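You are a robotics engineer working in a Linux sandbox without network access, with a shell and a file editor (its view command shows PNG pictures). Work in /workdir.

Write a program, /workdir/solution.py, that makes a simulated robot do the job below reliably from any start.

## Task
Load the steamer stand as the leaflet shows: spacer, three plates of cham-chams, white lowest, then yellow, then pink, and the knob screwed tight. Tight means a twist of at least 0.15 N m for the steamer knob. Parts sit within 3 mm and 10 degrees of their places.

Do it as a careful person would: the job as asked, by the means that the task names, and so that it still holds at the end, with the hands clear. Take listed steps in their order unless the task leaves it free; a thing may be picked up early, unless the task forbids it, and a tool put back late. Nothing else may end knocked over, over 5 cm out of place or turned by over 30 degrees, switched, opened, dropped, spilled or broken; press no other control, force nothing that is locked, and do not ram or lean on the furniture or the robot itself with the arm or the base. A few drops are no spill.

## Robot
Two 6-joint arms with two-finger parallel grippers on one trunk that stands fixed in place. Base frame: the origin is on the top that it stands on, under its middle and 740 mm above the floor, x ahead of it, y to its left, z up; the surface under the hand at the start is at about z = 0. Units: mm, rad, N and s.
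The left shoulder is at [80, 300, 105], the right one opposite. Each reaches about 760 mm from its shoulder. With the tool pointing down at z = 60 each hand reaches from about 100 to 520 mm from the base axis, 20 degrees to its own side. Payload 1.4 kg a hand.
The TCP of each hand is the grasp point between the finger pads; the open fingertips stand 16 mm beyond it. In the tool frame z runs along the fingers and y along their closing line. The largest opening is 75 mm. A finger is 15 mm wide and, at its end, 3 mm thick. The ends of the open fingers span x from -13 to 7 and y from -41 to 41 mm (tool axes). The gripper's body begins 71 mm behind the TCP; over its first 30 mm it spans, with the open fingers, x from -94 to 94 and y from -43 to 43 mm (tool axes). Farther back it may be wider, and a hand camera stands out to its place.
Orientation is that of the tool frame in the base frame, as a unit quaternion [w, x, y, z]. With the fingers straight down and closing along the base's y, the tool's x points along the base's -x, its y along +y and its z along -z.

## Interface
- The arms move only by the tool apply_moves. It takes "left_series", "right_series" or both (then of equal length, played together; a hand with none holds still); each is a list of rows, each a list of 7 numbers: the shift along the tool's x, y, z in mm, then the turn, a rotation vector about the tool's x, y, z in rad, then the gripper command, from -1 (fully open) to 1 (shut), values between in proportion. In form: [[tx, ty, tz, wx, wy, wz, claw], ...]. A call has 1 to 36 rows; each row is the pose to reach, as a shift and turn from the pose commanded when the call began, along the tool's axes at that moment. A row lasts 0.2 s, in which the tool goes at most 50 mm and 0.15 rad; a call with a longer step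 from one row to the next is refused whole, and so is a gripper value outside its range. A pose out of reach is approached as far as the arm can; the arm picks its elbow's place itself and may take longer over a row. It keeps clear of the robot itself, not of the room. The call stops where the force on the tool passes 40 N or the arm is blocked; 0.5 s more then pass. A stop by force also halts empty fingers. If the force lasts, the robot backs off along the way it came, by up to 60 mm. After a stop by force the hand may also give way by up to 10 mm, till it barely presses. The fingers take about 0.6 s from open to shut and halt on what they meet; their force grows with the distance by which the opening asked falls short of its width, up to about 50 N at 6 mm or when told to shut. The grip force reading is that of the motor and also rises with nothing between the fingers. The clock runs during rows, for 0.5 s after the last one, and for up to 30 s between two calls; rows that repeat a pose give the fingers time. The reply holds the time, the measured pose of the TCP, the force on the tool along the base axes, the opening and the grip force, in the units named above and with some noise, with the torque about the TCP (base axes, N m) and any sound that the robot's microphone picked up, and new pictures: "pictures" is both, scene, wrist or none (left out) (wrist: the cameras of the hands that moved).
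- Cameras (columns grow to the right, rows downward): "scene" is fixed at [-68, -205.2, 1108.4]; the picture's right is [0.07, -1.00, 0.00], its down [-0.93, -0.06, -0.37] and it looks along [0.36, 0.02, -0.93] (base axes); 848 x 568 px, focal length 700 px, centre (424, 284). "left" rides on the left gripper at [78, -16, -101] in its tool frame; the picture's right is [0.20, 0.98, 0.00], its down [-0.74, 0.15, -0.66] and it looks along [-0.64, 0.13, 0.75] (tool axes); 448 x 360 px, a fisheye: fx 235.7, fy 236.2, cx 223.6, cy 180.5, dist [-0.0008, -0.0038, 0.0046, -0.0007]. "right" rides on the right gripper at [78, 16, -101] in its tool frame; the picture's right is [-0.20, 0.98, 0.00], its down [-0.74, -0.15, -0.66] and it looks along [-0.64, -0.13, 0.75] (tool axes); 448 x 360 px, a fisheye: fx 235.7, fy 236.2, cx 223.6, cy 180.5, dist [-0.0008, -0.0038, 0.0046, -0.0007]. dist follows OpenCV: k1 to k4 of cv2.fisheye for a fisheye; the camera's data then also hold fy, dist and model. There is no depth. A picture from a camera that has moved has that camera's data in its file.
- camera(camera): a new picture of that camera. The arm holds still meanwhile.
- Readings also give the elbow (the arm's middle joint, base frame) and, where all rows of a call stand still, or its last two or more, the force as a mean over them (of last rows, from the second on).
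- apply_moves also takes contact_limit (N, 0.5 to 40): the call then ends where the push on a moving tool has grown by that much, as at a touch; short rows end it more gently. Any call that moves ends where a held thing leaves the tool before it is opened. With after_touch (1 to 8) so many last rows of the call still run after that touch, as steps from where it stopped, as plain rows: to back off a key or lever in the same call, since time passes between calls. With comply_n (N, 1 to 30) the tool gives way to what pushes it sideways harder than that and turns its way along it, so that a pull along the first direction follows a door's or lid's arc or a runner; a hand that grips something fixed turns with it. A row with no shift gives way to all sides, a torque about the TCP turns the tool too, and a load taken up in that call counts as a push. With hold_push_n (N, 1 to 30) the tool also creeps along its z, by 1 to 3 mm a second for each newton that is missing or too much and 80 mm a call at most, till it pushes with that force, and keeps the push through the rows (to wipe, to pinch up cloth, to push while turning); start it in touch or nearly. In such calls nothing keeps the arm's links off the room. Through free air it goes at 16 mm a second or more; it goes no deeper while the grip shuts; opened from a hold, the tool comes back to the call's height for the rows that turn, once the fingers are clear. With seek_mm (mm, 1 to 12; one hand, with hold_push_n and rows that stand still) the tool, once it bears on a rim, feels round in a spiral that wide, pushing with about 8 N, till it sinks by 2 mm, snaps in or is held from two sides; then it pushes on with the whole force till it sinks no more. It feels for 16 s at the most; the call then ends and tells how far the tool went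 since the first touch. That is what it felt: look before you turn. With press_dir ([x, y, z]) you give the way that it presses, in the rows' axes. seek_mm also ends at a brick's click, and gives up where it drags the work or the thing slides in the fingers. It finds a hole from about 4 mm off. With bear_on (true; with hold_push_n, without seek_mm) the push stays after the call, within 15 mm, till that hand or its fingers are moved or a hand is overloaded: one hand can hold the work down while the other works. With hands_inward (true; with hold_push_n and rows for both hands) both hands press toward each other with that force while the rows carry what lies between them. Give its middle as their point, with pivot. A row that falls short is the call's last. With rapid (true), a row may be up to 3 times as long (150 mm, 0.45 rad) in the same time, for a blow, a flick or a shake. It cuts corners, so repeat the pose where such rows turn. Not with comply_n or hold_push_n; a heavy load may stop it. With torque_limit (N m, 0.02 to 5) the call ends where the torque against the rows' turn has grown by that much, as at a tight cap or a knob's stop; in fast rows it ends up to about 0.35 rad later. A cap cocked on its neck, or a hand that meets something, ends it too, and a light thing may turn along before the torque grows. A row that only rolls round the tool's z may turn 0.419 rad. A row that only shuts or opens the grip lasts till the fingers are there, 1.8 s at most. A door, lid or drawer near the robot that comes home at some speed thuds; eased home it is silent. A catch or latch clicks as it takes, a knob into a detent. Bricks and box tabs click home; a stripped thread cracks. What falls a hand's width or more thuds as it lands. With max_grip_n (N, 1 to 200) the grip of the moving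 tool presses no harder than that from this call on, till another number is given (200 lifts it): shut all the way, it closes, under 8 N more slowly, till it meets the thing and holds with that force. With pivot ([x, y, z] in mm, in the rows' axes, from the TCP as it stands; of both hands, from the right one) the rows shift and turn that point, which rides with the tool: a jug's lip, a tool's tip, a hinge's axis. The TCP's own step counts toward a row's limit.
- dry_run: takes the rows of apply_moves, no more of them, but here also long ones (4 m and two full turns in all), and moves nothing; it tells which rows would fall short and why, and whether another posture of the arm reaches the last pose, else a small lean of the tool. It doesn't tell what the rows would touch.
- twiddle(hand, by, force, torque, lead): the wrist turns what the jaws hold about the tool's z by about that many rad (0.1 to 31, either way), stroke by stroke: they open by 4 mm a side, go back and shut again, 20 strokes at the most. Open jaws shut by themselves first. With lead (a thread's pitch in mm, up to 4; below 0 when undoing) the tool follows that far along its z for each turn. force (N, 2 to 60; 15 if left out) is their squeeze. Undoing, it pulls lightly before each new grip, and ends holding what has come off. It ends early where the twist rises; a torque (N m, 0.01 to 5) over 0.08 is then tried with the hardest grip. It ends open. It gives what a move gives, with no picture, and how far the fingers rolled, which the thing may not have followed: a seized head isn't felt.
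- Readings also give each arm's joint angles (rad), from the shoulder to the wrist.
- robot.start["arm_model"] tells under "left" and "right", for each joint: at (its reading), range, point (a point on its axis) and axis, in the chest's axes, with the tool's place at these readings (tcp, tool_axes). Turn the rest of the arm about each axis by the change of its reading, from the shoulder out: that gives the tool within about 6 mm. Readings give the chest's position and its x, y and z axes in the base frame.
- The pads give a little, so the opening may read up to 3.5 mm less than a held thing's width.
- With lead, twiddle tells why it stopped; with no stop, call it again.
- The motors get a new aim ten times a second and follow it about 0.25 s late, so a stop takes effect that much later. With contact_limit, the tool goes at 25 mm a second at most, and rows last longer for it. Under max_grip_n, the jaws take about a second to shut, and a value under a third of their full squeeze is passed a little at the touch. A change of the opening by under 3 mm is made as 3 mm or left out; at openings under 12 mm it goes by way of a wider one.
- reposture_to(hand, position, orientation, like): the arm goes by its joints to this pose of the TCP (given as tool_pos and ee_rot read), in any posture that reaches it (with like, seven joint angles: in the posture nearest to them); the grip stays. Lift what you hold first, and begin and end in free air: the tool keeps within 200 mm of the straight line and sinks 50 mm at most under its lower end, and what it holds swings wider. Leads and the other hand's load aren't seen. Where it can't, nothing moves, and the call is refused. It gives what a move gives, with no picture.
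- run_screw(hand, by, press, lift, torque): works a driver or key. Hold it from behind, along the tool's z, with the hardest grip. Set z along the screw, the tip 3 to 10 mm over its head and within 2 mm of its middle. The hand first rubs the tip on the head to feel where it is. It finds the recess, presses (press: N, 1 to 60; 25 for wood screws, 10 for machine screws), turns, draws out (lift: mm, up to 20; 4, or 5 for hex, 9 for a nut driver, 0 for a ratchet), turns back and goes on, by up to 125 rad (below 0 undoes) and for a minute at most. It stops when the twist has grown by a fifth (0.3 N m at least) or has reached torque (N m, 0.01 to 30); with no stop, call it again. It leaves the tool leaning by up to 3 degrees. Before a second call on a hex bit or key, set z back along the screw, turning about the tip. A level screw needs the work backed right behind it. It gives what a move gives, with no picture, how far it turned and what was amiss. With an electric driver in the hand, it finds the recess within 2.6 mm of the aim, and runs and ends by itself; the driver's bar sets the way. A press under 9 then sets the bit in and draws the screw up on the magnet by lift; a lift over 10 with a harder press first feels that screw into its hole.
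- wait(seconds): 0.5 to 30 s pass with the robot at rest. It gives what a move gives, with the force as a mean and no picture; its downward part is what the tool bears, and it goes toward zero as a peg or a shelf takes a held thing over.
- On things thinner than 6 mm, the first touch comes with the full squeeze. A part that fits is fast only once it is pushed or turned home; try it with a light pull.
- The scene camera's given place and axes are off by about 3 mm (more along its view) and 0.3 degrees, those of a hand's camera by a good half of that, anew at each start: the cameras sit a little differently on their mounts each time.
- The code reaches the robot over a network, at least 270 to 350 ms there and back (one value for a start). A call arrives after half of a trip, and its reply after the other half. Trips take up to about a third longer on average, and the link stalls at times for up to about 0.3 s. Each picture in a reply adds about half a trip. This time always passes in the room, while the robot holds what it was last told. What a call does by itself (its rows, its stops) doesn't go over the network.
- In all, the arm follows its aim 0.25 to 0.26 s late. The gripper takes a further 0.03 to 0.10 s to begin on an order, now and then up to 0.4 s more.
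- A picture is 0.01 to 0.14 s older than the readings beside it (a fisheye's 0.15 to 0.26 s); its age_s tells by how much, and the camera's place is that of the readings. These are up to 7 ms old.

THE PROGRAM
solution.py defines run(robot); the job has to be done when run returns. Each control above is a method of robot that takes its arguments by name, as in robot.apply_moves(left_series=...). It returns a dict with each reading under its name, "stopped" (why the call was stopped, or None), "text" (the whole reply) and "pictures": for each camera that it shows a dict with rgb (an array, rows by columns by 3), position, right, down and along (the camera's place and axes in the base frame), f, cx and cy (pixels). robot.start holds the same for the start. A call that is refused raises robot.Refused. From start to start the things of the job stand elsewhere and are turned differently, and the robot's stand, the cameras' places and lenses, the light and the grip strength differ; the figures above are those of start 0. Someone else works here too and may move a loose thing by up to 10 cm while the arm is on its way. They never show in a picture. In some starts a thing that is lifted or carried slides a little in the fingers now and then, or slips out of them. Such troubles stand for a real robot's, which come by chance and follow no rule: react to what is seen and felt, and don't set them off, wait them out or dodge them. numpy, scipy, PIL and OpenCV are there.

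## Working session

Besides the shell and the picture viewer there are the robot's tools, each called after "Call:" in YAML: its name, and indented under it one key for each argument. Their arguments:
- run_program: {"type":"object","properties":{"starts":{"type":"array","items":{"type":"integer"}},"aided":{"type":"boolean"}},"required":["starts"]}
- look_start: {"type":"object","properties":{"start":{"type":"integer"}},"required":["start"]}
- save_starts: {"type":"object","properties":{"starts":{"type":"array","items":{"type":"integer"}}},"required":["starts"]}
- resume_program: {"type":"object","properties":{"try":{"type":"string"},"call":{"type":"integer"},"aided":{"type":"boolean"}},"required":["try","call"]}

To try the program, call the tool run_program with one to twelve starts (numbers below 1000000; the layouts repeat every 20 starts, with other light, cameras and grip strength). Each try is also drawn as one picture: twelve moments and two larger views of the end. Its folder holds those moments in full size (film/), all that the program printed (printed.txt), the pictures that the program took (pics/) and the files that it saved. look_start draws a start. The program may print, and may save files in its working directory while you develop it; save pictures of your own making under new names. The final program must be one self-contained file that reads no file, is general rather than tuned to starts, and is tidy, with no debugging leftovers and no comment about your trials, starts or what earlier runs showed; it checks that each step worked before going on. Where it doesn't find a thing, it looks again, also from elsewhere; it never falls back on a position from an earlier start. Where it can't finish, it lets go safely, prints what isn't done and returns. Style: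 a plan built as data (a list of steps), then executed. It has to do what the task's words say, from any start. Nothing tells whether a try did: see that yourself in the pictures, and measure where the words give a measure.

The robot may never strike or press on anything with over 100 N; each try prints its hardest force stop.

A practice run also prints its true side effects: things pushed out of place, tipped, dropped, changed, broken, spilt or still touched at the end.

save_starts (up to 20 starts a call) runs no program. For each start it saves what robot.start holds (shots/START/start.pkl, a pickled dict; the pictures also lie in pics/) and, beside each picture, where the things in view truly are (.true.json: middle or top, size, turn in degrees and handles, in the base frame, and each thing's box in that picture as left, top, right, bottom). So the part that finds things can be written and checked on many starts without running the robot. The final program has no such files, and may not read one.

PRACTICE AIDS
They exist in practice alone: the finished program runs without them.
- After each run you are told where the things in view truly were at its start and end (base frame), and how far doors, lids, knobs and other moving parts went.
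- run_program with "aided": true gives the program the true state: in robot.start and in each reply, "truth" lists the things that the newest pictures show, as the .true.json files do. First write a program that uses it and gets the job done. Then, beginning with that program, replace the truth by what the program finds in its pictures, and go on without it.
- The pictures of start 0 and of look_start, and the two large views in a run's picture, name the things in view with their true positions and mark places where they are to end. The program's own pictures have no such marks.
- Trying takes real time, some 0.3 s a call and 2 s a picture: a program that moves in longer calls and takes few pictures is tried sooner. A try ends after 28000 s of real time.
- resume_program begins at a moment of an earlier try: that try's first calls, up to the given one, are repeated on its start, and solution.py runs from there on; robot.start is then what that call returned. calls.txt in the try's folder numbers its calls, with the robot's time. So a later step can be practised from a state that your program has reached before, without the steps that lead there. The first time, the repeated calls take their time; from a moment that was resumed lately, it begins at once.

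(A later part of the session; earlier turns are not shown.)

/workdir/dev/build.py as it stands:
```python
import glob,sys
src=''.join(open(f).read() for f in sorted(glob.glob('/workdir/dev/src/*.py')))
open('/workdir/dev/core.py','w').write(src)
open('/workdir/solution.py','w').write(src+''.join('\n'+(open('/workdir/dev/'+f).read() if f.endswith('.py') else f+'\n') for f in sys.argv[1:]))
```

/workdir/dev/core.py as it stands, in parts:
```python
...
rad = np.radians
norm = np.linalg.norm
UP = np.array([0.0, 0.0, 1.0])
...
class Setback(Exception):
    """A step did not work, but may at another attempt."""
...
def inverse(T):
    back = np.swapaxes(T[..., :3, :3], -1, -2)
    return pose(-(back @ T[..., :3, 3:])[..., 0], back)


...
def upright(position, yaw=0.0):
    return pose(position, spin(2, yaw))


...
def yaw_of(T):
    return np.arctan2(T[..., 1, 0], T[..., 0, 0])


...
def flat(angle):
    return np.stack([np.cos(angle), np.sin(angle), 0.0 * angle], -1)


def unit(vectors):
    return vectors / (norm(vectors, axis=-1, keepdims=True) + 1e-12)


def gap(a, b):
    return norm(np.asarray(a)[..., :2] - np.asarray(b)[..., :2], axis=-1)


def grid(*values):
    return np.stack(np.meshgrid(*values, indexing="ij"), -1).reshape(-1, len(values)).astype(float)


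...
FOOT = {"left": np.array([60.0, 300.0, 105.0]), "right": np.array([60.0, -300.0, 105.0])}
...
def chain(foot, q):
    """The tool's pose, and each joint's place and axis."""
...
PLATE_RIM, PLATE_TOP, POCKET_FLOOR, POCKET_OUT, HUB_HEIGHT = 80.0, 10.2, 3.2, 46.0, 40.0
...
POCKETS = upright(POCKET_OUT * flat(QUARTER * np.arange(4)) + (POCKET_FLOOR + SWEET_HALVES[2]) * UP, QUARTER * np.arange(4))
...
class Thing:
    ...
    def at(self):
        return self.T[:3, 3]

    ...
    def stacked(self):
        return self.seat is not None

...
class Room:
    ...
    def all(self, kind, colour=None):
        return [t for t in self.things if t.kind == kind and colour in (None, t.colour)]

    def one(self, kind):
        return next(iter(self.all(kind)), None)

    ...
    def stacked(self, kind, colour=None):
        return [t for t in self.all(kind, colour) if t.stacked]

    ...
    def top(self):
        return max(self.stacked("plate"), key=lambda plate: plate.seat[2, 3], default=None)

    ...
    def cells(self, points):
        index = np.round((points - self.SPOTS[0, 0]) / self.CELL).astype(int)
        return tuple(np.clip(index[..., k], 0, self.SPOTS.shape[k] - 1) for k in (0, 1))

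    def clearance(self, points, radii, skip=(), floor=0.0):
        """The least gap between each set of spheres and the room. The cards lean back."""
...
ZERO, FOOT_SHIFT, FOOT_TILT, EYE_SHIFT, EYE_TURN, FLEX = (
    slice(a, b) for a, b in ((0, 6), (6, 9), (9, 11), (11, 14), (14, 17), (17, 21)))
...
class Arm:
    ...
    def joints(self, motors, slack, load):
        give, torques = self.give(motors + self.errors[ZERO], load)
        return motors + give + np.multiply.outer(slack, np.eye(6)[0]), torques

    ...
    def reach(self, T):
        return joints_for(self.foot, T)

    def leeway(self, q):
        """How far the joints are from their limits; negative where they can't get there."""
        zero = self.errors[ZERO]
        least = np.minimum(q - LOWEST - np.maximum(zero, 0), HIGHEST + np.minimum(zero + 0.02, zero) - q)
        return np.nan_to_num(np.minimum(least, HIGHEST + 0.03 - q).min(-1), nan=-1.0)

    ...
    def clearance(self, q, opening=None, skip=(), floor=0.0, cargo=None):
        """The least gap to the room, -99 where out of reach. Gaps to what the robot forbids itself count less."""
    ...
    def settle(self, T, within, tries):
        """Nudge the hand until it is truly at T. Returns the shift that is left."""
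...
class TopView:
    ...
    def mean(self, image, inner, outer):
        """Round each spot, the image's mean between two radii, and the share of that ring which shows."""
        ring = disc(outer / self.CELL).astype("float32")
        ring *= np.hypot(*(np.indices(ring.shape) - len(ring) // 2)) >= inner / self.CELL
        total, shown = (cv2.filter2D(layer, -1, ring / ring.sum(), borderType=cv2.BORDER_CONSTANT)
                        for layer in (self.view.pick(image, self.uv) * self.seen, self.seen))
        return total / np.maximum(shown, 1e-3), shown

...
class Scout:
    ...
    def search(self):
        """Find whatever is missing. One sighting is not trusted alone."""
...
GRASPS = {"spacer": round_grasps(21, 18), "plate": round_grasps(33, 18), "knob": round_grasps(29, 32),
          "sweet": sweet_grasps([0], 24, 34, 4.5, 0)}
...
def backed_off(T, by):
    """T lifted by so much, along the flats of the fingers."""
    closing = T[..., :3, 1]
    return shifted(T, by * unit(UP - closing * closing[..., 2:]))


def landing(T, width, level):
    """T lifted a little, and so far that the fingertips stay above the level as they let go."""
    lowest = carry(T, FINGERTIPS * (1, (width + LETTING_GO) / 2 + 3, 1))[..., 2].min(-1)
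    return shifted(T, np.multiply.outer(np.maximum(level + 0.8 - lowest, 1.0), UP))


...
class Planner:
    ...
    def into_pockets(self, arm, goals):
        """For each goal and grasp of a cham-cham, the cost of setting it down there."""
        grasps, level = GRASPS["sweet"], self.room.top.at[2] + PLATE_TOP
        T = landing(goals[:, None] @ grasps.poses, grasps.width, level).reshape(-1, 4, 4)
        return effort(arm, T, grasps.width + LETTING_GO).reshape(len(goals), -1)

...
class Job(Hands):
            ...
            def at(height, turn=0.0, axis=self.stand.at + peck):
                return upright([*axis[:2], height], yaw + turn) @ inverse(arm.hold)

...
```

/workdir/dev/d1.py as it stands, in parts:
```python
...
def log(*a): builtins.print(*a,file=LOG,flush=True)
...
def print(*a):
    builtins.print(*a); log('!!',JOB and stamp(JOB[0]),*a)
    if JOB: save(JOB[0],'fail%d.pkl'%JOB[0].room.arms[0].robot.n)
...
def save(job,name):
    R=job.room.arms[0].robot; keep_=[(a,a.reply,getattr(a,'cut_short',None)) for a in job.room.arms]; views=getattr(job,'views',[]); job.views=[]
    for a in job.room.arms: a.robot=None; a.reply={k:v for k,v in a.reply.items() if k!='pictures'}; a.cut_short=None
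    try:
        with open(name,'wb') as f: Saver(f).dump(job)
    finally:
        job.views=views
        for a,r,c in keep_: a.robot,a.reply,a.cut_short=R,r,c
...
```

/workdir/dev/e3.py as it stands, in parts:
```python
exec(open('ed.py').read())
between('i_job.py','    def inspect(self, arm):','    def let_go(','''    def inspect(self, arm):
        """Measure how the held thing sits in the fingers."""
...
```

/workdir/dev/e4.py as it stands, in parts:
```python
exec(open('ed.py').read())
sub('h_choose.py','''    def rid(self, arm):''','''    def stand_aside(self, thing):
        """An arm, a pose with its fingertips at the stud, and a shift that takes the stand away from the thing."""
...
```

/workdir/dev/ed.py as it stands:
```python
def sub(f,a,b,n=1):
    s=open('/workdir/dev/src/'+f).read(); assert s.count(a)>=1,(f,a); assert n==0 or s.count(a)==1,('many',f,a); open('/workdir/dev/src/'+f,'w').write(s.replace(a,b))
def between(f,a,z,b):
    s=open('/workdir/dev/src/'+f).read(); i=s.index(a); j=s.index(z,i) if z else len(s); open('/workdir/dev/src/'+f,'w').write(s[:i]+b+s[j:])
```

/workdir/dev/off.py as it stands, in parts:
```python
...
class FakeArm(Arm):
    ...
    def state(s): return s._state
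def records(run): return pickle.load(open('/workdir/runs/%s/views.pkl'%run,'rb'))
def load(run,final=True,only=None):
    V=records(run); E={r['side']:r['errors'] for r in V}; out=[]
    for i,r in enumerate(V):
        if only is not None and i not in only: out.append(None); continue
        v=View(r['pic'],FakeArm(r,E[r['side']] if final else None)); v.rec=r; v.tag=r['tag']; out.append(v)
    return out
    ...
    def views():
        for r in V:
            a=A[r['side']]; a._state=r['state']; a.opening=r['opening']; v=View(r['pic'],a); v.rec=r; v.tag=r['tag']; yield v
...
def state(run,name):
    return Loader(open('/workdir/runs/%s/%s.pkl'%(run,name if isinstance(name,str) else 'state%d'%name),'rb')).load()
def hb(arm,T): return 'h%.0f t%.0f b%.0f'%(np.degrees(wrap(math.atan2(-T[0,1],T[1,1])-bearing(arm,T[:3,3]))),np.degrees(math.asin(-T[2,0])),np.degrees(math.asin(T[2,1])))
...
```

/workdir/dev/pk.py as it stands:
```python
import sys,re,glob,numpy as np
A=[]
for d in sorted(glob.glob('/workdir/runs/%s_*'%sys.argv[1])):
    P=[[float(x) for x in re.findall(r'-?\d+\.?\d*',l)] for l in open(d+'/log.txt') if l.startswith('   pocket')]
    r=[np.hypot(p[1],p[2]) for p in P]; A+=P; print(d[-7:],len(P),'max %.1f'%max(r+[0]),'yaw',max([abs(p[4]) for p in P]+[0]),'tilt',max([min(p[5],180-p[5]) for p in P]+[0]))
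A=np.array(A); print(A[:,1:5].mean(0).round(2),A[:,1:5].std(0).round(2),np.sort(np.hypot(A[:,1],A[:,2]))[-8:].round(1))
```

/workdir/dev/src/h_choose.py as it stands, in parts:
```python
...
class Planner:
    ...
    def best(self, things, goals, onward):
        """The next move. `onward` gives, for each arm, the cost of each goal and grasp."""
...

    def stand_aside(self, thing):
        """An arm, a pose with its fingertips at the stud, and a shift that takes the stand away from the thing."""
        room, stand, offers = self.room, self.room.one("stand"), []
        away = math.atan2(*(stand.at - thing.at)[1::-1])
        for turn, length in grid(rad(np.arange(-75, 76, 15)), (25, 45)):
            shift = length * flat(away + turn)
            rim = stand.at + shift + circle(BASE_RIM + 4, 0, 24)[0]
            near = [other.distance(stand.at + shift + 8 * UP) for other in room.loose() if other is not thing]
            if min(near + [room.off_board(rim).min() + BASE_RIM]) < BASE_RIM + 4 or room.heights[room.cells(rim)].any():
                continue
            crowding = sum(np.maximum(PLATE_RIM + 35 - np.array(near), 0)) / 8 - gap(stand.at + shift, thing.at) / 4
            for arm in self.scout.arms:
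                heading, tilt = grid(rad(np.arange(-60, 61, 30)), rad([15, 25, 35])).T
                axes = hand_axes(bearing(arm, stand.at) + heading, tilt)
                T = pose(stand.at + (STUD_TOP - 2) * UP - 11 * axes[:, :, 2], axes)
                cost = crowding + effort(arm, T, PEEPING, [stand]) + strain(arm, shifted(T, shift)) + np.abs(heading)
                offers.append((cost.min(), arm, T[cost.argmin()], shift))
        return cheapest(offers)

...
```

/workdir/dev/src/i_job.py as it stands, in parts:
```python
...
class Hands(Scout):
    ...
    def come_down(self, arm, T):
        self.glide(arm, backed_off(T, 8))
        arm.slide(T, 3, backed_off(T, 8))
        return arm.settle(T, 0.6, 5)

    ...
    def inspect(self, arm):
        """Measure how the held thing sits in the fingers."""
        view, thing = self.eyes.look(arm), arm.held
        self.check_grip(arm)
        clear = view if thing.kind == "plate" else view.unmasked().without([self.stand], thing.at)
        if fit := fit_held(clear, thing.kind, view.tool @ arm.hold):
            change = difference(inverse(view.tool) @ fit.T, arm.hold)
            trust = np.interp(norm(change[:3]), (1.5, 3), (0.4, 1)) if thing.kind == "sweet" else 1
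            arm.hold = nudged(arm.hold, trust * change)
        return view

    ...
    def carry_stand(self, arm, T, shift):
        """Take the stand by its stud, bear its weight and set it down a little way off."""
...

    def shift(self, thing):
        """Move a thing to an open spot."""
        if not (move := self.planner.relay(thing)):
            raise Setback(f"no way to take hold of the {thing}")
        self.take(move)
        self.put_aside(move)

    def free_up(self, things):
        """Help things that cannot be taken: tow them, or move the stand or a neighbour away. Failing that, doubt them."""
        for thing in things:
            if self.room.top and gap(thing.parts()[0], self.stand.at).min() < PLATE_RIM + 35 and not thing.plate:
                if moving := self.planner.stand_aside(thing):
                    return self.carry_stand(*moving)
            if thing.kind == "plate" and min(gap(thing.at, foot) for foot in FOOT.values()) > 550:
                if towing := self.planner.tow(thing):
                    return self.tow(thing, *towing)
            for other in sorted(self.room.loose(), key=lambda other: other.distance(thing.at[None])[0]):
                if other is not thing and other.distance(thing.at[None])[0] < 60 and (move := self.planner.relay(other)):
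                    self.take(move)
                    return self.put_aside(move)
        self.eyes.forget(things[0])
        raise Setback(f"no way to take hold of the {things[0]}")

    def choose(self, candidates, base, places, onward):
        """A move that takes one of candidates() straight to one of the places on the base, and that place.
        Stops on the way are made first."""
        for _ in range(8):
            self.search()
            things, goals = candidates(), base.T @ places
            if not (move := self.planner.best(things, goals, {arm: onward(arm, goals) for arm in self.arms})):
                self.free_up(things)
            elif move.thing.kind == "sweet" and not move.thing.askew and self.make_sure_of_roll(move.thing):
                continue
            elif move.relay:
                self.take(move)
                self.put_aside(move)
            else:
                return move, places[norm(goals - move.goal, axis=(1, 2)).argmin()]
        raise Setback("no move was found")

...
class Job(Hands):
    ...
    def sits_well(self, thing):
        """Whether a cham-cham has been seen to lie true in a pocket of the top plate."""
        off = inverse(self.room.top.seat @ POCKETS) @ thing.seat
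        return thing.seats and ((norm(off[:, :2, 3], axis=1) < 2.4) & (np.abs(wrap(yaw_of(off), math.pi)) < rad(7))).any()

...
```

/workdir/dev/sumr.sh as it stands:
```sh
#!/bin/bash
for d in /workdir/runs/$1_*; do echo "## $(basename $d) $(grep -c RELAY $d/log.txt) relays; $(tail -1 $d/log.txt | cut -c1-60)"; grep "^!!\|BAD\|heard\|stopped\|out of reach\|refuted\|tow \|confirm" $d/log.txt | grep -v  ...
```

```bash
cd /workdir/dev; ./sumr.sh 051 | grep -v confirm; python3 pk.py 051; grep -h final ../runs/051_*/log.txt | tr '\n' ' ' | sed 's/   final//g' | cut -c1-1500; echo; sed -n '/== 6/,$p' ../runs/051_start127/log.txt | grep -v "^   down\|opening" | cut -c1-200 | tail -32
```

```text
## 051_start123 5 relays; == end [692 v134 t1656] cpu 82 MB 233
## 051_start124 4 relays; == end [726 v140 t1757] cpu 90 MB 235
   [3] right hand out of reach, approached as far as the arm can: row 6 (row 6: joint 4 at its end (1 is at the shoulder); short by 7.0 mm and 0.035 rad)
   [142] stopped in row 6 (right hand): the held thing left the tool; the commanded pose is now the measured one
!! [143 v38 t409] lay the white cham-chams in it: the right hand was held up
   final y3:0,0 y0:1,3BAD y2:0,0 y1:2,-1
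## 051_start125 5 relays; == end [713 v140 t1717] cpu 83 MB 235
## 051_start127 4 relays; !! [484 v110 t1102] STUCK too many setbacks
!! [174 v49 t470] lay the white cham-chams in it: the white cham-cham is not where it was
!! [420 v92 t976] lay the yellow cham-chams in it: no way to take hold of the yellow cham-cham
!! [428 v94 t993] lay the yellow cham-chams in it: no way to take hold of the yellow cham-cham
!! [438 v97 t1015] lay the yellow cham-chams in it: no way to take hold of the yellow cham-cham
!! [450 v101 t1042] lay the yellow cham-chams in it: no way to take hold of the yellow cham-cham
!! [460 v104 t1063] lay the yellow cham-chams in it: no way to take hold of the yellow cham-cham
!! [468 v106 t1076] lay the yellow cham-chams in it: no way to take hold of the yellow cham-cham
!! [476 v108 t1089] lay the yellow cham-chams in it: no way to take hold of the yellow cham-cham
!! [484 v110 t1102] lay the yellow cham-chams in it: no way to take hold of the yellow cham-cham
!! [484 v110 t1102] STUCK too many setbacks
## 051_start128 3 relays; == end [684 v135 t1717] cpu 79 MB 232
!! [70 v25 t208] put the spacer on the stand: the grip on the spacer failed
!! [80 v27 t234] put the spacer on the stand: the spacer is not where it was
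   pocket 0 [-2.7 -0.3  0.8] y0 t1 BAD
   final y0:-3,1BAD y1:0,0 y2:1,0 y3:1,-1
## 051_start129 8 relays; == end [815 v157 t1992] cpu 98 MB 247
!! [371 v82 t906] lay the yellow cham-chams in it: the yellow cham-cham is not where it was
   final p3:2,2BAD p0:0,0 p1:-1,0
## 051_start130 3 relays; == end [693 v140 t1707] cpu 81 MB 254
   [310] stopped in row 6 (left hand): the held thing left the tool; the commanded pose is now the measured one
!! [311 v68 t756] lay the yellow cham-chams in it: the left hand was held up
   [446] stopped in row 6 (left hand): the held thing left the tool; the commanded pose is now the measured one
!! [447 v94 t1042] lay the pink cham-chams in it: the left hand was held up
## 051_start131 4 relays; == end [709 v140 t1697] cpu 82 MB 235
!! [206 v53 t516] lay the white cham-chams in it: the white cham-cham is not where it was
tart123 11 max 2.4 yaw 1.0 tilt 2.0
tart124 11 max 2.4 yaw 1.0 tilt 1.0
tart125 11 max 2.0 yaw 1.0 tilt 2.0
tart127 4 max 1.8 yaw 0.0 tilt 1.0
tart128 12 max 2.7 yaw 1.0 tilt 1.0
tart129 11 max 1.8 yaw 1.0 tilt 1.0
tart130 11 max 1.4 yaw 1.0 tilt 2.0
tart131 11 max 1.5 yaw 1.0 tilt 1.0
[ 0.21 -0.15  0.02 -0.09] [0.8  0.82 0.8  0.57] [1.8 1.9 2.  2.  2.2 2.4 2.4 2.7]
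 p2:-1,0 p3:0,2 p0:1,1  y2:0,-2 y3:0,1 y0:1,-2 y1:2,-1  w0:0,-1 w2:-1,1 w3:0,2 w1:-1,-1  p0:-1,0 p1:1,0 p3:1,0  y3:0,0 y0:1,3BAD y2:0,0 y1:2,-1  w3:0,1 w2:0,1 w0:1,0 w1:1,1  p0:1,0 p1:0,0 p3:0,1  y0:0,0 y2:0,1 y3:-1,0 y1:0,0  w3:1,0 w1:-1,0 w2:0,1 w0:0,1  p3:1,0 p0:-1,1 p1:1,-1 p2:1,0  y0:-3,1BAD y1:0,0 y2:1,0 y3:1,-1  w0:0,1 w3:1,-1 w1:0,1  p3:2,2BAD p0:0,0 p1:-1,0  y1:-1,-1 y0:1,0 y2:-1,0 y3:0,1  w2:1,0 w0:-1,0 w3:0,1 w1:0,0  p3:-1,0 p1:2,-1 p0:0,0  y3:-1,0 y0:1,0 y2:1,0 y1:-1,0  w3:-1,0 w2:1,2 w0:0,0 w1:0,0  p2:0,-1 p3:-1,-1 p0:1,1  y1:0,0 y0:1,-1 y3:1,-1 y2:0,0  w1:0,0 w2:0,-1 w0:0,-1 w3:0,0 

== 6 [344 v80 t821] lay the yellow cham-chams in it
[344 v80 t821] take left yellow cham-cham at [288.  19.  10.] [  0. -48. -41. -82.] h-15 t32 b0 -> [421.  30.  88.] h-51 t32 b0 w24 cost 0.9
   v81 in hand [ 0.8  0.4  2.4  1.7 -6.5 -1.2] 23.5 est [420.  31. 133.] TRUE [419.  31. 134.] y93 t4
[365 v83 t859] take right yellow cham-cham at [158. -42.  10.] [  0. -63. -42. -48.] h89 t24 b0 -> [378. -18.  88.] h-39 t24 b0 w24 cost 0.9
   v84 in hand [ 0.1  0.1 -0.  -1.5 -0.1  1.5] 23.5 est [378. -19. 135.] TRUE [378. -19. 135.] y-177 t1
[384 v86 t906] take right yellow cham-cham at [ 421. -199.   22.] [  0. -43. -53. -96.] h-50 t32 b0 -> [426. -61.  88.] h60 t32 b0 w24 cost 1.1
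   v87 in hand [ 0.1  0.  -0.2 -1.  -0.1  1.4] 23.5 est [425. -61. 135.] TRUE [425. -62. 135.] y93 t0
[402 v89 t943] take right pink cham-cham at [ 260. -125.   10.] [   0.  -42.  -42. -114.] h56 t-0 b0 -> [ 260. -130.   10.] h95 t-0 b0 w24 cost 0.0 RELAY
   v90 in hand [-0.1  0.1  0.1 -0.9 -1.4  0. ] 23.8 est [ 261. -129.   57.] TRUE [ 260. -130.   57.] y134 t0
   v91 put [ 259.4 -130.3   10. ] [ 25.   0.  -2. -20.] TRUE [ 259. -131.   10.] y135 t0
!! [420 v92 t976] lay the yellow cham-chams in it: no way to take hold of the yellow cham-cham
[426 v93 t987] confirm yellow cham-cham [ 227. -197.   10.]
!! [428 v94 t993] lay the yellow cham-chams in it: no way to take hold of the yellow cham-cham
[436 v96 t1011] confirm yellow cham-cham [ 230. -200.   13.]
!! [438 v97 t1015] lay the yellow cham-chams in it: no way to take hold of the yellow cham-cham
[448 v100 t1037] confirm yellow cham-cham [ 232. -200.   13.]
!! [450 v101 t1042] lay the yellow cham-chams in it: no way to take hold of the yellow cham-cham
[458 v103 t1059] confirm yellow cham-cham [ 231. -201.   13.]
!! [460 v104 t1063] lay the yellow cham-chams in it: no way to take hold of the yellow cham-cham
[466 v105 t1073] confirm yellow cham-cham [ 231. -201.   13.]
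!! [468 v106 t1076] lay the yellow cham-chams in it: no way to take hold of the yellow cham-cham
[474 v107 t1085] confirm yellow cham-cham [ 230. -201.   13.]
!! [476 v108 t1089] lay the yellow cham-chams in it: no way to take hold of the yellow cham-cham
[482 v109 t1098] confirm yellow cham-cham [ 231. -201.   13.]
!! [484 v110 t1102] lay the yellow cham-chams in it: no way to take hold of the yellow cham-cham
!! [484 v110 t1102] STUCK too many setbacks
```

```bash
cd /workdir/dev; cat > t118.py <<'E'
exec(open('off.py').read())
job=state('051_start127','fail484'); room=job.room; P=job.planner; top=room.top
print(top.at,np.degrees(yaw_of(top.T)),[(str(t),t.at.round()) for t in room.things if not t.stacked])
laid=room.stacked('sweet','yellow'); empty=np.array([P_ for P_ in POCKETS if all(gap((top.T@P_)[:3,3],o.at)>20 for o in laid)]); pockets=np.concatenate([empty,empty@upright((0,0,0),math.pi)]); goals=top.T@pockets
print(goals[:,:3,3])
g=GRASPS['sweet']
for a in room.arms:
    c=P.into_pockets(a,goals); print(a.side,np.isfinite(c).sum(),c.min(),'zero',np.degrees(a.errors[ZERO]),a.errors[FOOT_SHIFT],len(a.barred))
    T=landing(goals[:,None]@g.poses,g.width,top.at[2]+PLATE_TOP).reshape(-1,4,4)
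    L=[np.round(np.array([a.leeway(a.reach(backed_off(T,h))) for h in (0,45)]).min(0),3),np.array([a.clearance(a.reach(backed_off(T,h)),w) for h,w in ((0,32),(6,32),(22,32),(45,44))])]
    for k in np.argsort(-L[1].min(0))[:8]: print('  ',hb(a,T[k]),L[0][k],L[1][:,k].round(1))
print(room.to_cards[room.cells(np.array([[x,-14,0] for x in range(480,600,10)]))])
E
python3 t118.py
```

```text
[423.34 -15.24  75.17] 3.0226563076923543 [('stand', array([423., -15.,   0.])), ('plate', array([446., 416.,  -0.])), ('pink cham-cham', array([ 260., -130.,   10.])), ('pink cham-cham', array([ 149., -102.,   10.])), ('pink cham-cham', array([ 217., -399.,   10.])), ('pink cham-cham', array([ 230., -324.,   10.])), ('knob', array([324.,  92.,   0.])), ('board', array([ 368., -288.,    0.]))]
[[469.28 -12.81  88.37]
 [469.28 -12.81  88.37]]
left 0 inf zero [ 0.17 -0.46  0.2  -0.65 -0.57 -0.04] [ 0.38  0.04 -1.58] 0
   h40 t15 b-16 0.031 [ 1.4  7.2 16.8 25.2]
   h40 t15 b-16 0.031 [ 1.4  7.2 16.8 25.2]
   h40 t23 b-16 0.406 [ 0.1  4.2 10.1 20.9]
   h40 t23 b-16 0.406 [ 0.1  4.2 10.1 20.9]
   h40 t24 b-8 0.044 [-1.7  1.3 13.5 23.1]
   h40 t24 b-8 0.044 [-1.7  1.3 13.5 23.1]
   h40 t31 b-16 0.65 [-9.  -3.9  3.3 15.9]
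   h40 t31 b-16 0.65 [-9.  -3.9  3.3 15.9]
right 0 inf zero [-0.12 -0.17  0.2  -2.56  0.06 -3.36] [-8.65  3.43 -0.74] 0
   h-32 t15 b16 0.039 [ 1.4  7.2 16.8 25.2]
   h-32 t15 b16 0.039 [ 1.4  7.2 16.8 25.2]
   h-32 t23 b16 0.418 [ 0.1  4.2 10.1 20.9]
   h-32 t23 b16 0.418 [ 0.1  4.2 10.1 20.9]
   h-32 t24 b8 0.203 [-1.7  1.3 13.5 23.1]
   h-32 t24 b8 0.203 [-1.7  1.3 13.5 23.1]
   h-32 t31 b16 0.654 [-9.  -3.9  3.3 15.9]
   h-32 t31 b16 0.654 [-9.  -3.9  3.3 15.9]
[80.5  69.97 63.25 56.85 48.17 40.   35.78 32.98 29.12 28.   28.   28.  ]
```

```bash
cd /workdir/dev; sed -n '/== 6/,/== 7/p' ../runs/051_start128/log.txt | cut -c1-200; sed -n '/== 6/,/== 7/p' ../runs/051_start124/log.txt | cut -c1-200; cat > t119.py <<'E'
exec(open('off.py').read())
for run,k in [a.split(':') for a in sys.argv[1:]]:
    job=state(run,int(k)); top=job.room.top
    for t in job.room.stacked('sweet'):
        if t.at[2]>top.at[2]:
            i=gap((top.T@POCKETS)[:,:3,3],t.at).argmin(); F=inverse(top.seat@POCKETS[i]); print(run,t,t.at.round(),(F@t.seat)[:2,3].round(1),[(F@s)[:2,3].round(1).tolist() for s in t.seats])
E
python3 t119.py 051_start128:7 051_start124:7 051_start123:7
```

```text
== 6 [312 v70 t767] lay the yellow cham-chams in it
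[312 v70 t767] take left yellow cham-cham at [ 234. -148.   22.] [  0. -49. -89. -48.] h48 t16 b0 -> [363.  29.  88.] h-43 t16 b0 w24 cost 0.2
   down [ 0.1  0.5 -0. ]
   opening 23.8 7.2
   v71 in hand [-0.3  0.2  0.3  2.6 -1.3 -0.7] 23.8 est [363.  30. 135.] TRUE [363.  29. 135.] y-85 t0
   down [ 0.1  0.8 -0.7]
[332 v73 t803] take right yellow cham-cham at [141.   0.  10.] [  0. -61. -37. -40.] h81 t24 b0 -> [313.  71.  88.] h-51 t24 b0 w24 cost 0.9
   down [-0.1 -0.3  0.6]
   opening 23.8 7.3
   v74 in hand [ 0.2  0.1  0.5 -1.6 -3.1  0.9] 23.8 est [314.  71. 136.] TRUE [315.  71. 134.] y-175 t6
   down [0.3 0.2 0.6]
[354 v76 t854] take right yellow cham-cham at [ 302. -294.   22.] [  0. -82. -31. -33.] h-2 t15 b16 -> [405.  79.  88.] h-42 t15 b16 w24 cost 2.6
   down [ 0.2 -0.1 -0.4]
   opening 24.5 7.7
   v77 in hand [-0.1  0.1 -0.2 -0.4 -0.7 -0.1] 24.5 est [407.  66. 132.] TRUE [407.  66. 132.] y-175 t0
   down [-0.2  0.3 -0.5]
[370 v79 t889] take right yellow cham-cham askew at [385. -43.  11.] [0. 0. 0. 0.] h48 t40 b0 -> [ 338. -104.   22.] h-81 t40 b0 w24 cost 4.7 RELAY
   down [ 0.3 -0.5 -0.3]
   opening 23.6 7.1
   v80 in hand [-0.   0.   0.1 -0.1 -0.   1. ] 23.6 est [ 338. -104.   70.] TRUE [ 338. -105.   68.] y-45 t0
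   down [ 0.2 -0.2  0.5]
   v81 put [ 339.2 -106.    22. ] [ 25. -13. -20. -20.] TRUE [ 337. -105.   22.] y-44 t0
[386 v82 t927] take left yellow cham-cham at [ 339. -106.   22.] [  0. -38. -45. -45.] h11 t16 b0 -> [354. 120.  88.] h-51 t16 b0 w24 cost 0.7
   down [ 0.1  0.2 -0.5]
   opening 23.8 7.0
   v83 in hand [-0.   0.2  0.2 -1.  -1.3  0.6] 23.8 est [353. 119. 134.] TRUE [354. 120. 135.] y-83 t0
   down [-0.1  0.2 -0.2]
   pocket 0 [-2.7 -0.3  0.8] y0 t1 BAD
   pocket 1 [0.4 0.3 0.8] y-1 t1 
   pocket 2 [ 1.3 -0.8 -0.2] y-1 t1 
   pocket 3 [ 1.3 -0.8 -1.2] y0 t1 
== 7 [411 v86 t977] put plate 3 on the stand
== 6 [318 v70 t769] lay the yellow cham-chams in it
[318 v70 t769] take right yellow cham-cham at [ 201. -453.   10.] [  0. -92. -13. -74.] h62 t16 b0 -> [ 429. -111.   88.] h-27 t16 b0 w24 cost 0.2
   down [-0.4 -0.3  0. ]
   opening 23.8 6.2
   v71 in hand [-0.2 -0.2 -0.1 -2.4 -0.7  0.3] 23.8 est [ 430. -110.  135.] TRUE [ 435. -104.  134.] y-178 t0
   down [-0.6 -0.1 -0.9]
[340 v73 t810] take right yellow cham-cham at [ 489. -166.   10.] [  0. -79. -29. -70.] h56 t40 b8 -> [ 337. -111.   88.] h-34 t40 b8 w24 cost 2.1
   down [-0.3 -0.1 -0.6]
   opening 24.4 3.8
   v74 in hand [-0.3 -0.  -0.2  0.5 -0.9 -1. ] 24.4 est [ 337. -118.  134.] TRUE [ 342. -113.  134.] y-179 t0
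   down [0.3 0.4 0.3]
[361 v76 t853] take right yellow cham-cham askew at [ 466. -535.   13.] [ -2. -16.  -2.   0.] h-111 t-8 b0 -> [ 442. -468.   22.] h-96 t-8 b0 w24 cost 3.5 RELAY
   down [-0.5  0.1 -1.7]
   opening 23.8 6.6
   v77 in hand [-0.  -0.1  0.3 -0.3 -1.2 -0.1] 23.8 est [ 444. -467.   67.] TRUE [ 449. -461.   66.] y-120 t0
   down [ 0.4 -0.3 -0.2]
   v78 put [ 440.8 -467.3   22. ] [ 25.  -4.  -9. -18.] TRUE [ 447. -461.   22.] y-120 t0
[381 v79 t893] take right yellow cham-cham at [ 441. -467.   22.] [  0. -29. -34. -43.] h-96 t-16 b0 -> [ 384. -157.   88.] h-113 t-16 b0 w24 cost 0.2
   down [ 0.4 -0.  -0.6]
   opening 23.8 7.0
   v80 in hand [ 0.1 -0.1 -0.2 -0.2 -1.8  0.1] 23.8 est [ 383. -156.  134.] TRUE [ 388. -150.  134.] y-89 t3
   down [ 0.1  0.4 -0.3]
[403 v83 t937] take right yellow cham-cham at [ 340. -443.   22.] [   0. -112.  -23.  -72.] h31 t8 b-8 -> [383. -65.  88.] h54 t8 b-8 w24 cost 0.4
   down [ 0.1 -0.1 -0.2]
   opening 24.4 4.5
   v84 in hand [-0.2 -0.1 -0.5  0.9 -0.7 -0.2] 24.4 est [375. -66. 135.] TRUE [378. -60. 136.] y91 t1
   down [ 0.7 -0.1  0.7]
   pocket 3 [ 1.   0.2 -0.2] y0 t1 
   pocket 0 [ 1.   2.2 -0.2] y-1 t1 
   pocket 2 [-0.  -0.8  0.8] y0 t1 
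   pocket 1 [ 1.  -0.8 -0.2] y0 t1 
== 7 [425 v86 t978] put plate 3 on the stand
051_start128 yellow cham-cham [354. 121.  88.] [ 1.  -0.1] [[1.0, -0.2], [1.0, -0.0]]
051_start128 yellow cham-cham [316.  69.  88.] [-2.1  0. ] [[-1.9, 0.4], [-2.2, 0.1], [-2.1, -0.0], [-2.1, -0.0]]
051_start128 yellow cham-cham [365.  29.  88.] [0.4 0.2] [[0.4, 0.2], [0.6, 0.3], [0.4, -0.8]]
051_start128 yellow cham-cham [405.  81.  88.] [0.3 0.2] [[0.3, 0.2]]
051_start124 yellow cham-cham [ 430. -111.   88.] [ 1.1 -0.2] [[1.1, -0.0], [0.7, 0.8], [1.0, -0.5], [1.1, -0.6]]
051_start124 yellow cham-cham [ 336. -111.   88.] [1.1 0. ] [[1.1, 0.0], [1.6, 0.0], [1.7, -0.9], [0.8, 0.2], [0.9, 0.2]]
051_start124 yellow cham-cham [ 383. -157.   88.] [-0.2 -1. ] [[-0.2, -1.0]]
051_start124 yellow cham-cham [381. -65.  88.] [-0.1  1.9] [[-0.1, 1.9]]
051_start123 yellow cham-cham [403.  42.  88.] [ 0.3 -2. ] [[0.3, -2.0], [-0.1, -1.9], [0.3, -2.3]]
051_start123 yellow cham-cham [360.  91.  88.] [ 1.  -0.4] [[1.0, -0.5], [1.0, -0.2], [0.9, -0.4], [0.7, 1.7], [1.2, -0.7]]
051_start123 yellow cham-cham [409. 135.  88.] [ 0.9 -0.8] [[0.0, -0.0], [1.1, -0.9], [0.9, -0.7], [0.8, -1.0]]
051_start123 yellow cham-cham [452.  87.  88.] [-0.3  0.9] [[-0.3, 0.9]]
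```

```bash
cd /workdir/dev; cat > t120.py <<'E'
exec(open('off.py').read())
import glob,re
R=[]
for d in sorted(glob.glob('../runs/0[345][0-9]_start*/state5.pkl')):
    run=d.split('/')[2]
    if run<'035' or not glob.glob('../runs/%s/views.pkl'%run): continue
    V=records(run); L=open('../runs/%s/log.txt'%run).read()
    for k in (5,7,9):
        try: job=state(run,k)
        except Exception: continue
        top=job.room.top
        for t in job.room.stacked('sweet'):
            if t.at[2]<top.at[2] or not t.seats: continue
            Pk=top.T@POCKETS; Pk=Pk[gap(Pk[:,:3,3],t.at).argmin()]; off=t.at-Pk[:3,3]
            c=[]
            for i,r in enumerate(V):
                if 'look_back' in r['tag']:
                    a=FakeArm(r); T=chain(a.foot,a.joints(*r['state'])[0])[0]
                    if gap(T[:3,3],t.at)<22 and abs(T[2,3]-t.at[2]-52)<14: c.append((i,T))
            if not c: continue
            i,T=c[-1]; y=unit(T[:3,1]*(1,1,0)); x=np.cross(y,UP)
            m=re.search(r'v%d in hand \[([^\]]*)\] ([\d.]+).*\n   down \[([^\]]*)\]'%(i-1),L)
            if not m: continue
            h=[float(z) for z in m[1].split()]; dn=np.array([float(z) for z in m[3].split()])
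            R.append([off@x,off@y,np.degrees(math.asin(-T[2,0])),np.degrees(math.asin(T[2,1])),dn@x,dn@y,dn[2],*h,float(m[2]),k,V[i]['side']=='left',len(t.seats)])
R=np.array(R); np.save('lay.npy',R); print(len(R),R[:,:2].mean(0),R[:,:2].std(0),np.quantile(norm(R[:,:2],axis=1),[.5,.9,.95,.99]))
E
python3 t120.py; cat > t121.py <<'E'
import numpy as np
np.set_printoptions(suppress=True,precision=2,linewidth=200)
R=np.load('lay.npy'); N='tilt bank dx dy dz hx hy hz hrx hry hrz open k left'.split()
X=R[:,2:16]; Xs=(X-X.mean(0))/X.std(0)
for j in (0,1):
    A=np.c_[np.ones(len(X)),Xs]; b=np.linalg.lstsq(A,R[:,j],rcond=None)[0]; print('xy'[j],'std %.2f -> %.2f'%(R[:,j].std(),(R[:,j]-A@b).std()),'mean %.2f'%b[0],' '.join('%s %.2f(%.2f/u)'%(n,v,v/s) for n,v,s in zip(N,b[1:],X.std(0)) if abs(v)>.05))
for b in (-16,-8,0,8,16):
    m=abs(R[:,3]-b)<4; print('bank',b,m.sum(),R[m,:2].mean(0),R[m,:2].std(0))
for t in range(-32,41,8):
    m=abs(R[:,2]-t)<4
    if m.any(): print('tilt',t,m.sum(),R[m,:2].mean(0),R[m,:2].std(0))
print(R[np.argsort(-np.hypot(R[:,0],R[:,1]))[:14]].round(1))
E
python3 t121.py
```

```text
387 [-0.08  0.12] [0.76 0.72] [0.83 1.64 2.   2.26]
x std 0.76 -> 0.67 mean -0.08 tilt -0.05(-0.00/u) bank -0.10(-0.02/u) dx -0.24(-0.76/u) hx 0.21(0.45/u) hz -0.06(-0.10/u) hrz -0.08(-0.05/u)
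y std 0.72 -> 0.61 mean 0.12 tilt 0.16(0.01/u) bank -0.08(-0.01/u) dy -0.29(-0.88/u) hy -0.06(-0.29/u) hz -0.07(-0.14/u) hrz 0.07(0.05/u)
bank -16 7 [-0.06  0.5 ] [0.62 0.85]
bank -8 67 [0.16 0.24] [0.61 0.71]
bank 0 214 [-0.1   0.17] [0.79 0.69]
bank 8 82 [-0.19 -0.03] [0.77 0.7 ]
bank 16 17 [-0.4  -0.36] [0.71 0.87]
tilt -32 1 [0.34 0.01] [0. 0.]
tilt -24 11 [ 0.6  -0.41] [0.55 0.66]
tilt -16 16 [-0.03 -0.11] [0.53 0.56]
tilt -8 40 [-0.26 -0.15] [0.68 0.78]
tilt 0 33 [-0.09 -0.05] [0.77 0.75]
tilt 8 34 [-0.31  0.04] [0.71 0.77]
tilt 16 124 [-0.18  0.19] [0.73 0.64]
tilt 24 48 [0.06 0.22] [0.75 0.63]
tilt 32 28 [0.09 0.42] [0.65 0.92]
tilt 40 52 [0.03 0.26] [0.92 0.66]
[[ -0.1  -2.5  -7.3  16.1  -0.1  -0.2  -0.2   0.4  -0.    0.1  -1.1  -0.6   0.1  24.6   9.    1.    6. ]
 [ -2.2  -0.7   7.2   7.7   1.    0.3   1.2  -1.1   0.4   0.5   4.2  -2.7  -0.8  24.6   7.    1.    2. ]
 [  2.1  -0.9  41.1   0.4   0.2   0.6   0.    2.    0.    1.2  -2.8   0.4   4.4  23.4   9.    0.    1. ]
 [  1.9   1.2  15.6   8.8   0.2  -0.   -0.5   2.   -0.1   2.7  -6.5   0.7   2.   23.4   5.    1.    3. ]
 [  1.5   1.7  14.9  -8.5  -0.1  -1.2  -0.5   0.3  -0.3  -0.8  -2.8  -1.1   2.2  24.    9.    0.    1. ]
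 [ -2.2   0.7  -0.1   7.7  -0.1   0.3  -0.5  -1.2   0.6   1.3  24.8  -6.5   3.6  23.2   7.    1.    3. ]
 [ -0.2   2.2  16.   -0.1   0.1  -0.5  -0.5   0.1   0.1   0.9   2.6  -1.9  -0.9  23.6   7.    1.    8. ]
 [ -0.5  -2.2  23.5   1.1   0.3   0.3   0.7  -0.4   0.1   0.5  -0.3  -1.9  -0.3  23.7   7.    0.    3. ]
 [ -0.4   2.2  -0.7 -15.4   0.8  -0.9   1.4  -0.3   0.2  -0.1  -0.4  -3.3  -0.1  24.7   9.    1.    2. ]
 [ -2.2  -0.3  -8.   15.8   0.5  -0.   -0.5  -1.3   0.3  -1.   -0.3  -5.8   0.9  24.8   9.    1.    5. ]
 [  1.7   1.4  39.   -8.1   0.1  -0.5   0.5   0.3  -0.4  -0.6   0.7   0.9   1.3  24.    9.    0.    3. ]
 [  2.1   0.4  16.1   0.   -0.1   0.3   0.1   1.1   0.2   0.8   2.8  -5.4  -1.   23.8   9.    1.    5. ]
 [ -2.1   0.2   8.    8.7   0.6   0.2  -0.2  -0.5   0.    0.7   2.7  -2.4  -0.7  24.1   9.    0.    1. ]
 [ -2.1  -0.4  39.7   0.4   0.3   0.1   0.1   0.5  -0.1  -0.7  -0.6   0.4   0.9  23.8   5.    0.    1. ]]
```

```bash
cd /workdir/dev; cat > t122.py <<'E'
import numpy as np
np.set_printoptions(suppress=True,precision=2,linewidth=200)
R=np.load('lay.npy'); t=np.radians(R[:,2]); h=R[:,7:10]; n=np.linalg.norm(h,axis=1)
ex=R[:,0]+0.8*R[:,4]; ey=R[:,1]+0.85*R[:,5]
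for s in (1,-1):
  al=h[:,0]*np.cos(t)+s*h[:,2]*np.sin(t); print(s,np.corrcoef(al,ex)[0,1])
al=h[:,0]*np.cos(t)-h[:,2]*np.sin(t)
for lo,hi in ((0,.3),(.3,.6),(.6,1.2),(1.2,2.2),(2.2,3.5),(3.5,20)):
    m=(n>=lo)&(n<hi); print(lo,hi,m.sum(),'slope x %.2f'%((al[m]@ex[m])/(al[m]@al[m])),'y %.2f'%((h[m,1]@ey[m])/(h[m,1]@h[m,1])),'rms',ex[m].std().round(2),ey[m].std().round(2))
print(np.c_[ex,ey,al,R[:,2:4],R[:,7:14]][n>1.6].round(1))
print(R[:,4:7].std(0))
E
python3 t122.py; grep -h "does not sit" ../runs/0[345]*/log.txt | wc -l
```

```text
1 0.24904013818174858
-1 0.28221800354708565
0 0.3 95 slope x -0.49 y -0.13 rms 0.62 0.52
0.3 0.6 151 slope x 0.03 y -0.94 rms 0.65 0.67
0.6 1.2 103 slope x 0.40 y -0.56 rms 0.71 0.7
1.2 2.2 34 slope x 0.47 y 0.38 rms 0.99 0.72
2.2 3.5 4 slope x 0.77 y -3.31 rms 1.21 0.73
3.5 20 0 slope x nan y nan rms nan nan
[[ -2.2   0.9  -1.2  -0.1   7.7  -1.2   0.6   1.3  24.8  -6.5   3.6  23.2]
 [ -1.8  -0.3  -1.4  -8.   15.8  -1.3   0.3  -1.   -0.3  -5.8   0.9  24.8]
 [  0.2   1.4   0.   24.1  -0.   -0.7   0.3  -1.6   2.1  -1.4  -0.7  23.6]
 [ -0.6   1.6   0.   16.   -0.   -0.6   0.2  -2.1  -4.2  -1.9   2.8  23.8]
 [ -0.8   0.8  -1.4  15.9  -8.1  -1.1   0.4   1.3  -0.4  -1.5   1.3  24.1]
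 [ -0.8  -0.8  -2.1  32.    0.1  -1.2   0.2   2.    1.2  -2.5  -2.6  23.4]
 [  1.4  -0.1   2.3 -17.2  -0.    2.    0.2   1.3  -7.2  -5.4  -2.7  23.8]
 [  0.1   0.    1.2  40.8  -1.5   0.5  -0.9  -1.3  -0.3  -0.1   3.6  23.5]
 [  0.7  -0.1  -2.1   0.6   8.1  -2.1  -0.4  -0.1  -5.6  -2.8   0.1  24.2]
 [  1.3   0.3   0.3  41.5  -0.    1.4   0.    1.2  -2.    0.1   3.6  23.4]
 [  2.1   1.2   1.2  15.6   8.8   2.   -0.1   2.7  -6.5   0.7   2.   23.4]
 [  2.2  -0.4   0.7  41.1   0.4   2.    0.    1.2  -2.8   0.4   4.4  23.4]
 [ -1.7   0.3   0.9  39.6  -0.8  -0.1  -0.7  -1.6  -1.6   0.2   3.5  23.8]
 [  0.4  -0.1   0.7  23.9  -0.6   1.2  -0.    1.1   0.8  -2.5   0.9  23.6]]
[0.32 0.33 0.47]
5/workdir/dev/t122.py:9: RuntimeWarning: invalid value encountered in scalar divide
  m=(n>=lo)&(n<hi); print(lo,hi,m.sum(),'slope x %.2f'%((al[m]@ex[m])/(al[m]@al[m])),'y %.2f'%((h[m,1]@ey[m])/(h[m,1]@h[m,1])),'rms',ex[m].std().round(2),ey[m].std().round(2))
numpy/_core/_methods.py:222: RuntimeWarning: Degrees of freedom <= 0 for slice
  ret = _var(a, axis=axis, dtype=dtype, out=out, ddof=ddof,
numpy/_core/_methods.py:180: RuntimeWarning: invalid value encountered in divide
  arrmean = um.true_divide(arrmean, div, out=arrmean,
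numpy/_core/_methods.py:214: RuntimeWarning: invalid value encountered in scalar divide
  ret = ret.dtype.type(ret / rcount)
```

```bash
cd /workdir/dev; python3 - <<'E'
exec(open('ed.py').read())
sub('i_job.py','np.interp(norm(change[:3]), (1.5, 3), (0.4, 1))','np.interp(norm(change[:3]), (3, 5.5), (0.35, 1))')
sub('i_job.py','return arm.settle(T, 0.6, 5)','return arm.settle(T, 0.5, 6)')
sub('i_job.py','axis=1) < 2.4)','axis=1) < 2.15)')
sub('h_choose.py','''    def stand_aside(self, thing):
        """An arm, a pose with its fingertips at the stud, and a shift that takes the stand away from the thing."""
        room, stand, offers = self.room, self.room.one("stand"), []
        away = math.atan2(*(stand.at - thing.at)[1::-1])
        for turn, length in grid(rad(np.arange(-75, 76, 15)), (25, 45)):
            shift = length * flat(away + turn)
''','''    def stand_aside(self, way, thing=None):
        """An arm, a pose with its fingertips at the stud, and a shift of the stand about that way, away from the thing."""
        room, stand, offers = self.room, self.room.one("stand"), []
        for turn, length in grid(rad(np.arange(-75, 76, 15)), (25, 45)):
            shift = length * flat(math.atan2(way[1], way[0]) + turn)
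''')
sub('h_choose.py','- gap(stand.at + shift, thing.at) / 4','- length * math.cos(turn) / 4')
sub('i_job.py','self.planner.stand_aside(thing):','self.planner.stand_aside(self.stand.at - thing.at, thing):')
sub('i_job.py','''            if not (move := self.planner.best(things, goals, {arm: onward(arm, goals) for arm in self.arms})):
''','''            costs = {arm: onward(arm, goals) for arm in self.arms}
            if not any(np.isfinite(cost).any() for cost in costs.values()):
                self.bring_stand_into_reach()
            elif not (move := self.planner.best(things, goals, costs)):
''')
sub('i_job.py','''    def shift(self, thing):''','''    def bring_stand_into_reach(self):
        for way in sorted((FOOT[arm.side] - self.stand.at for arm in self.arms), key=lambda way: abs(norm(way) - 380)):
            if moving := self.planner.stand_aside(way * np.sign(norm(way) - 330)):
                return self.carry_stand(*moving)
        raise Setback("neither hand can reach the place on the stand")

    def shift(self, thing):''')
E
python3 build.py dbg.py d1.py "RESUME=('051_start127',6,402); STOP=9; ATTEMPTS=5"; grep -n "^== [67]\|take right pink" ../runs/051_start127/log.txt; sed -n '340,350p;398,410p' ../runs/051_start127/calls.txt
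```

```text
82:== 6 [344 v80 t821] lay the yellow cham-chams in it
98:[402 v89 t943] take right pink cham-cham at [ 260. -125.   10.] [   0.  -42.  -42. -114.] h56 t-0 b0 -> [ 260. -130.   10.] h95 t-0 b0 w24 cost 0.0 RELAY
340 814.9 s apply_moves
341 816.9 s apply_moves
342 817.9 s apply_moves
343 820.9 s apply_moves
344 821.9 s apply_moves
345 827.6 s apply_moves
346 828.7 s apply_moves
347 830.6 s apply_moves
348 832.5 s apply_moves
349 833.9 s apply_moves
350 834.9 s apply_moves
398 936.8 s apply_moves
399 938.6 s apply_moves
400 940.3 s apply_moves
401 941.9 s apply_moves
402 943.0 s apply_moves
403 948.1 s apply_moves
404 949.1 s apply_moves
405 951.3 s apply_moves
406 953.1 s apply_moves
407 954.6 s apply_moves
408 957.9 s apply_moves
409 959.9 s apply_moves
410 963.0 s apply_moves
```

```bash
cd /workdir/dev; python3 build.py dbg.py d1.py "RESUME=('051_start127',6,420,1); STOP=9; ATTEMPTS=5"
```

```text
(no output)
```

Call:
resume_program:
  try: "051_start127"
  call: 420
  aided: true

```text
start 127: the program ran to its end; ended at 1371 s after 186 calls; force stops 0; side effects: none; picture: runs/052_start127/film.png
truly, at the start (base frame, mm): steamer stand middle [423.0, -16.0, 84.0], turned 177.0 degrees; spacer sleeve middle [308.0, -104.0, 12.0], turned -92.0 degrees; steamer plate middle [199.0, 148.0, 20.0], turned -2.0 degrees; white cham-cham middle [351.0, -167.0, 22.0], turned -115.0 degrees; white cham-cham middle [515.0, -254.0, 10.0], turned -93.0 degrees; white cham-cham middle [268.0, -415.0, 12.0], turned -20.0 degrees; white cham-cham middle [455.0, -396.0, 22.0], turned -103.0 degrees; steamer plate middle [446.0, 416.0, 20.0], turned -126.0 degrees; yellow cham-cham middle [420.0, -200.0, 22.0], turned -34.0 degrees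; yellow cham-cham middle [229.0, -201.0, 10.0], turned 102.0 degrees; yellow cham-cham middle [157.0, -42.0, 10.0], turned -22.0 degrees; yellow cham-cham middle [288.0, 18.0, 10.0], turned 114.0 degrees; steamer plate middle [509.0, 177.0, 20.0], turned -14.0 degrees; pink cham-cham middle [216.0, -400.0, 10.0], turned 42.0 degrees; pink cham-cham middle [259.0, -126.0, 10.0], turned 96.0 degrees; pink cham-cham middle [229.0, -325.0, 10.0], turned -89.0 degrees
truly, at the end (base frame, mm): steamer stand middle [394.0, -34.0, 84.0], turned 180.0 degrees; steamer plate middle [394.0, -34.0, 55.0], turned 3.0 degrees; white cham-cham middle [396.0, -79.0, 48.0], turned -87.0 degrees; white cham-cham middle [391.0, 12.0, 48.0], turned -87.0 degrees; steamer plate middle [394.0, -34.0, 135.0], turned 94.0 degrees; yellow cham-cham middle [396.0, -81.0, 88.0], turned 95.0 degrees; yellow cham-cham middle [390.0, 13.0, 88.0], turned 93.0 degrees; steamer plate middle [394.0, -34.0, 95.0], turned 4.0 degrees; pink cham-cham middle [439.0, -31.0, 127.0], turned 4.0 degrees; pink cham-cham middle [390.0, 13.0, 128.0], turned 94.0 degrees; pink cham-cham middle [396.0, -80.0, 128.0], turned -85.0 degrees; pink cham-cham middle [347.0, -37.0, 129.0], turned -176.0 degrees; steamer knob middle [324.0, 92.0, 16.0], turned 177.0 degrees; dough board middle [363.0, -280.0, 6.0], turned -90.0 degrees; steamer leaflet middle [644.0, -249.0, 133.0], turned -89.0 degrees
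```

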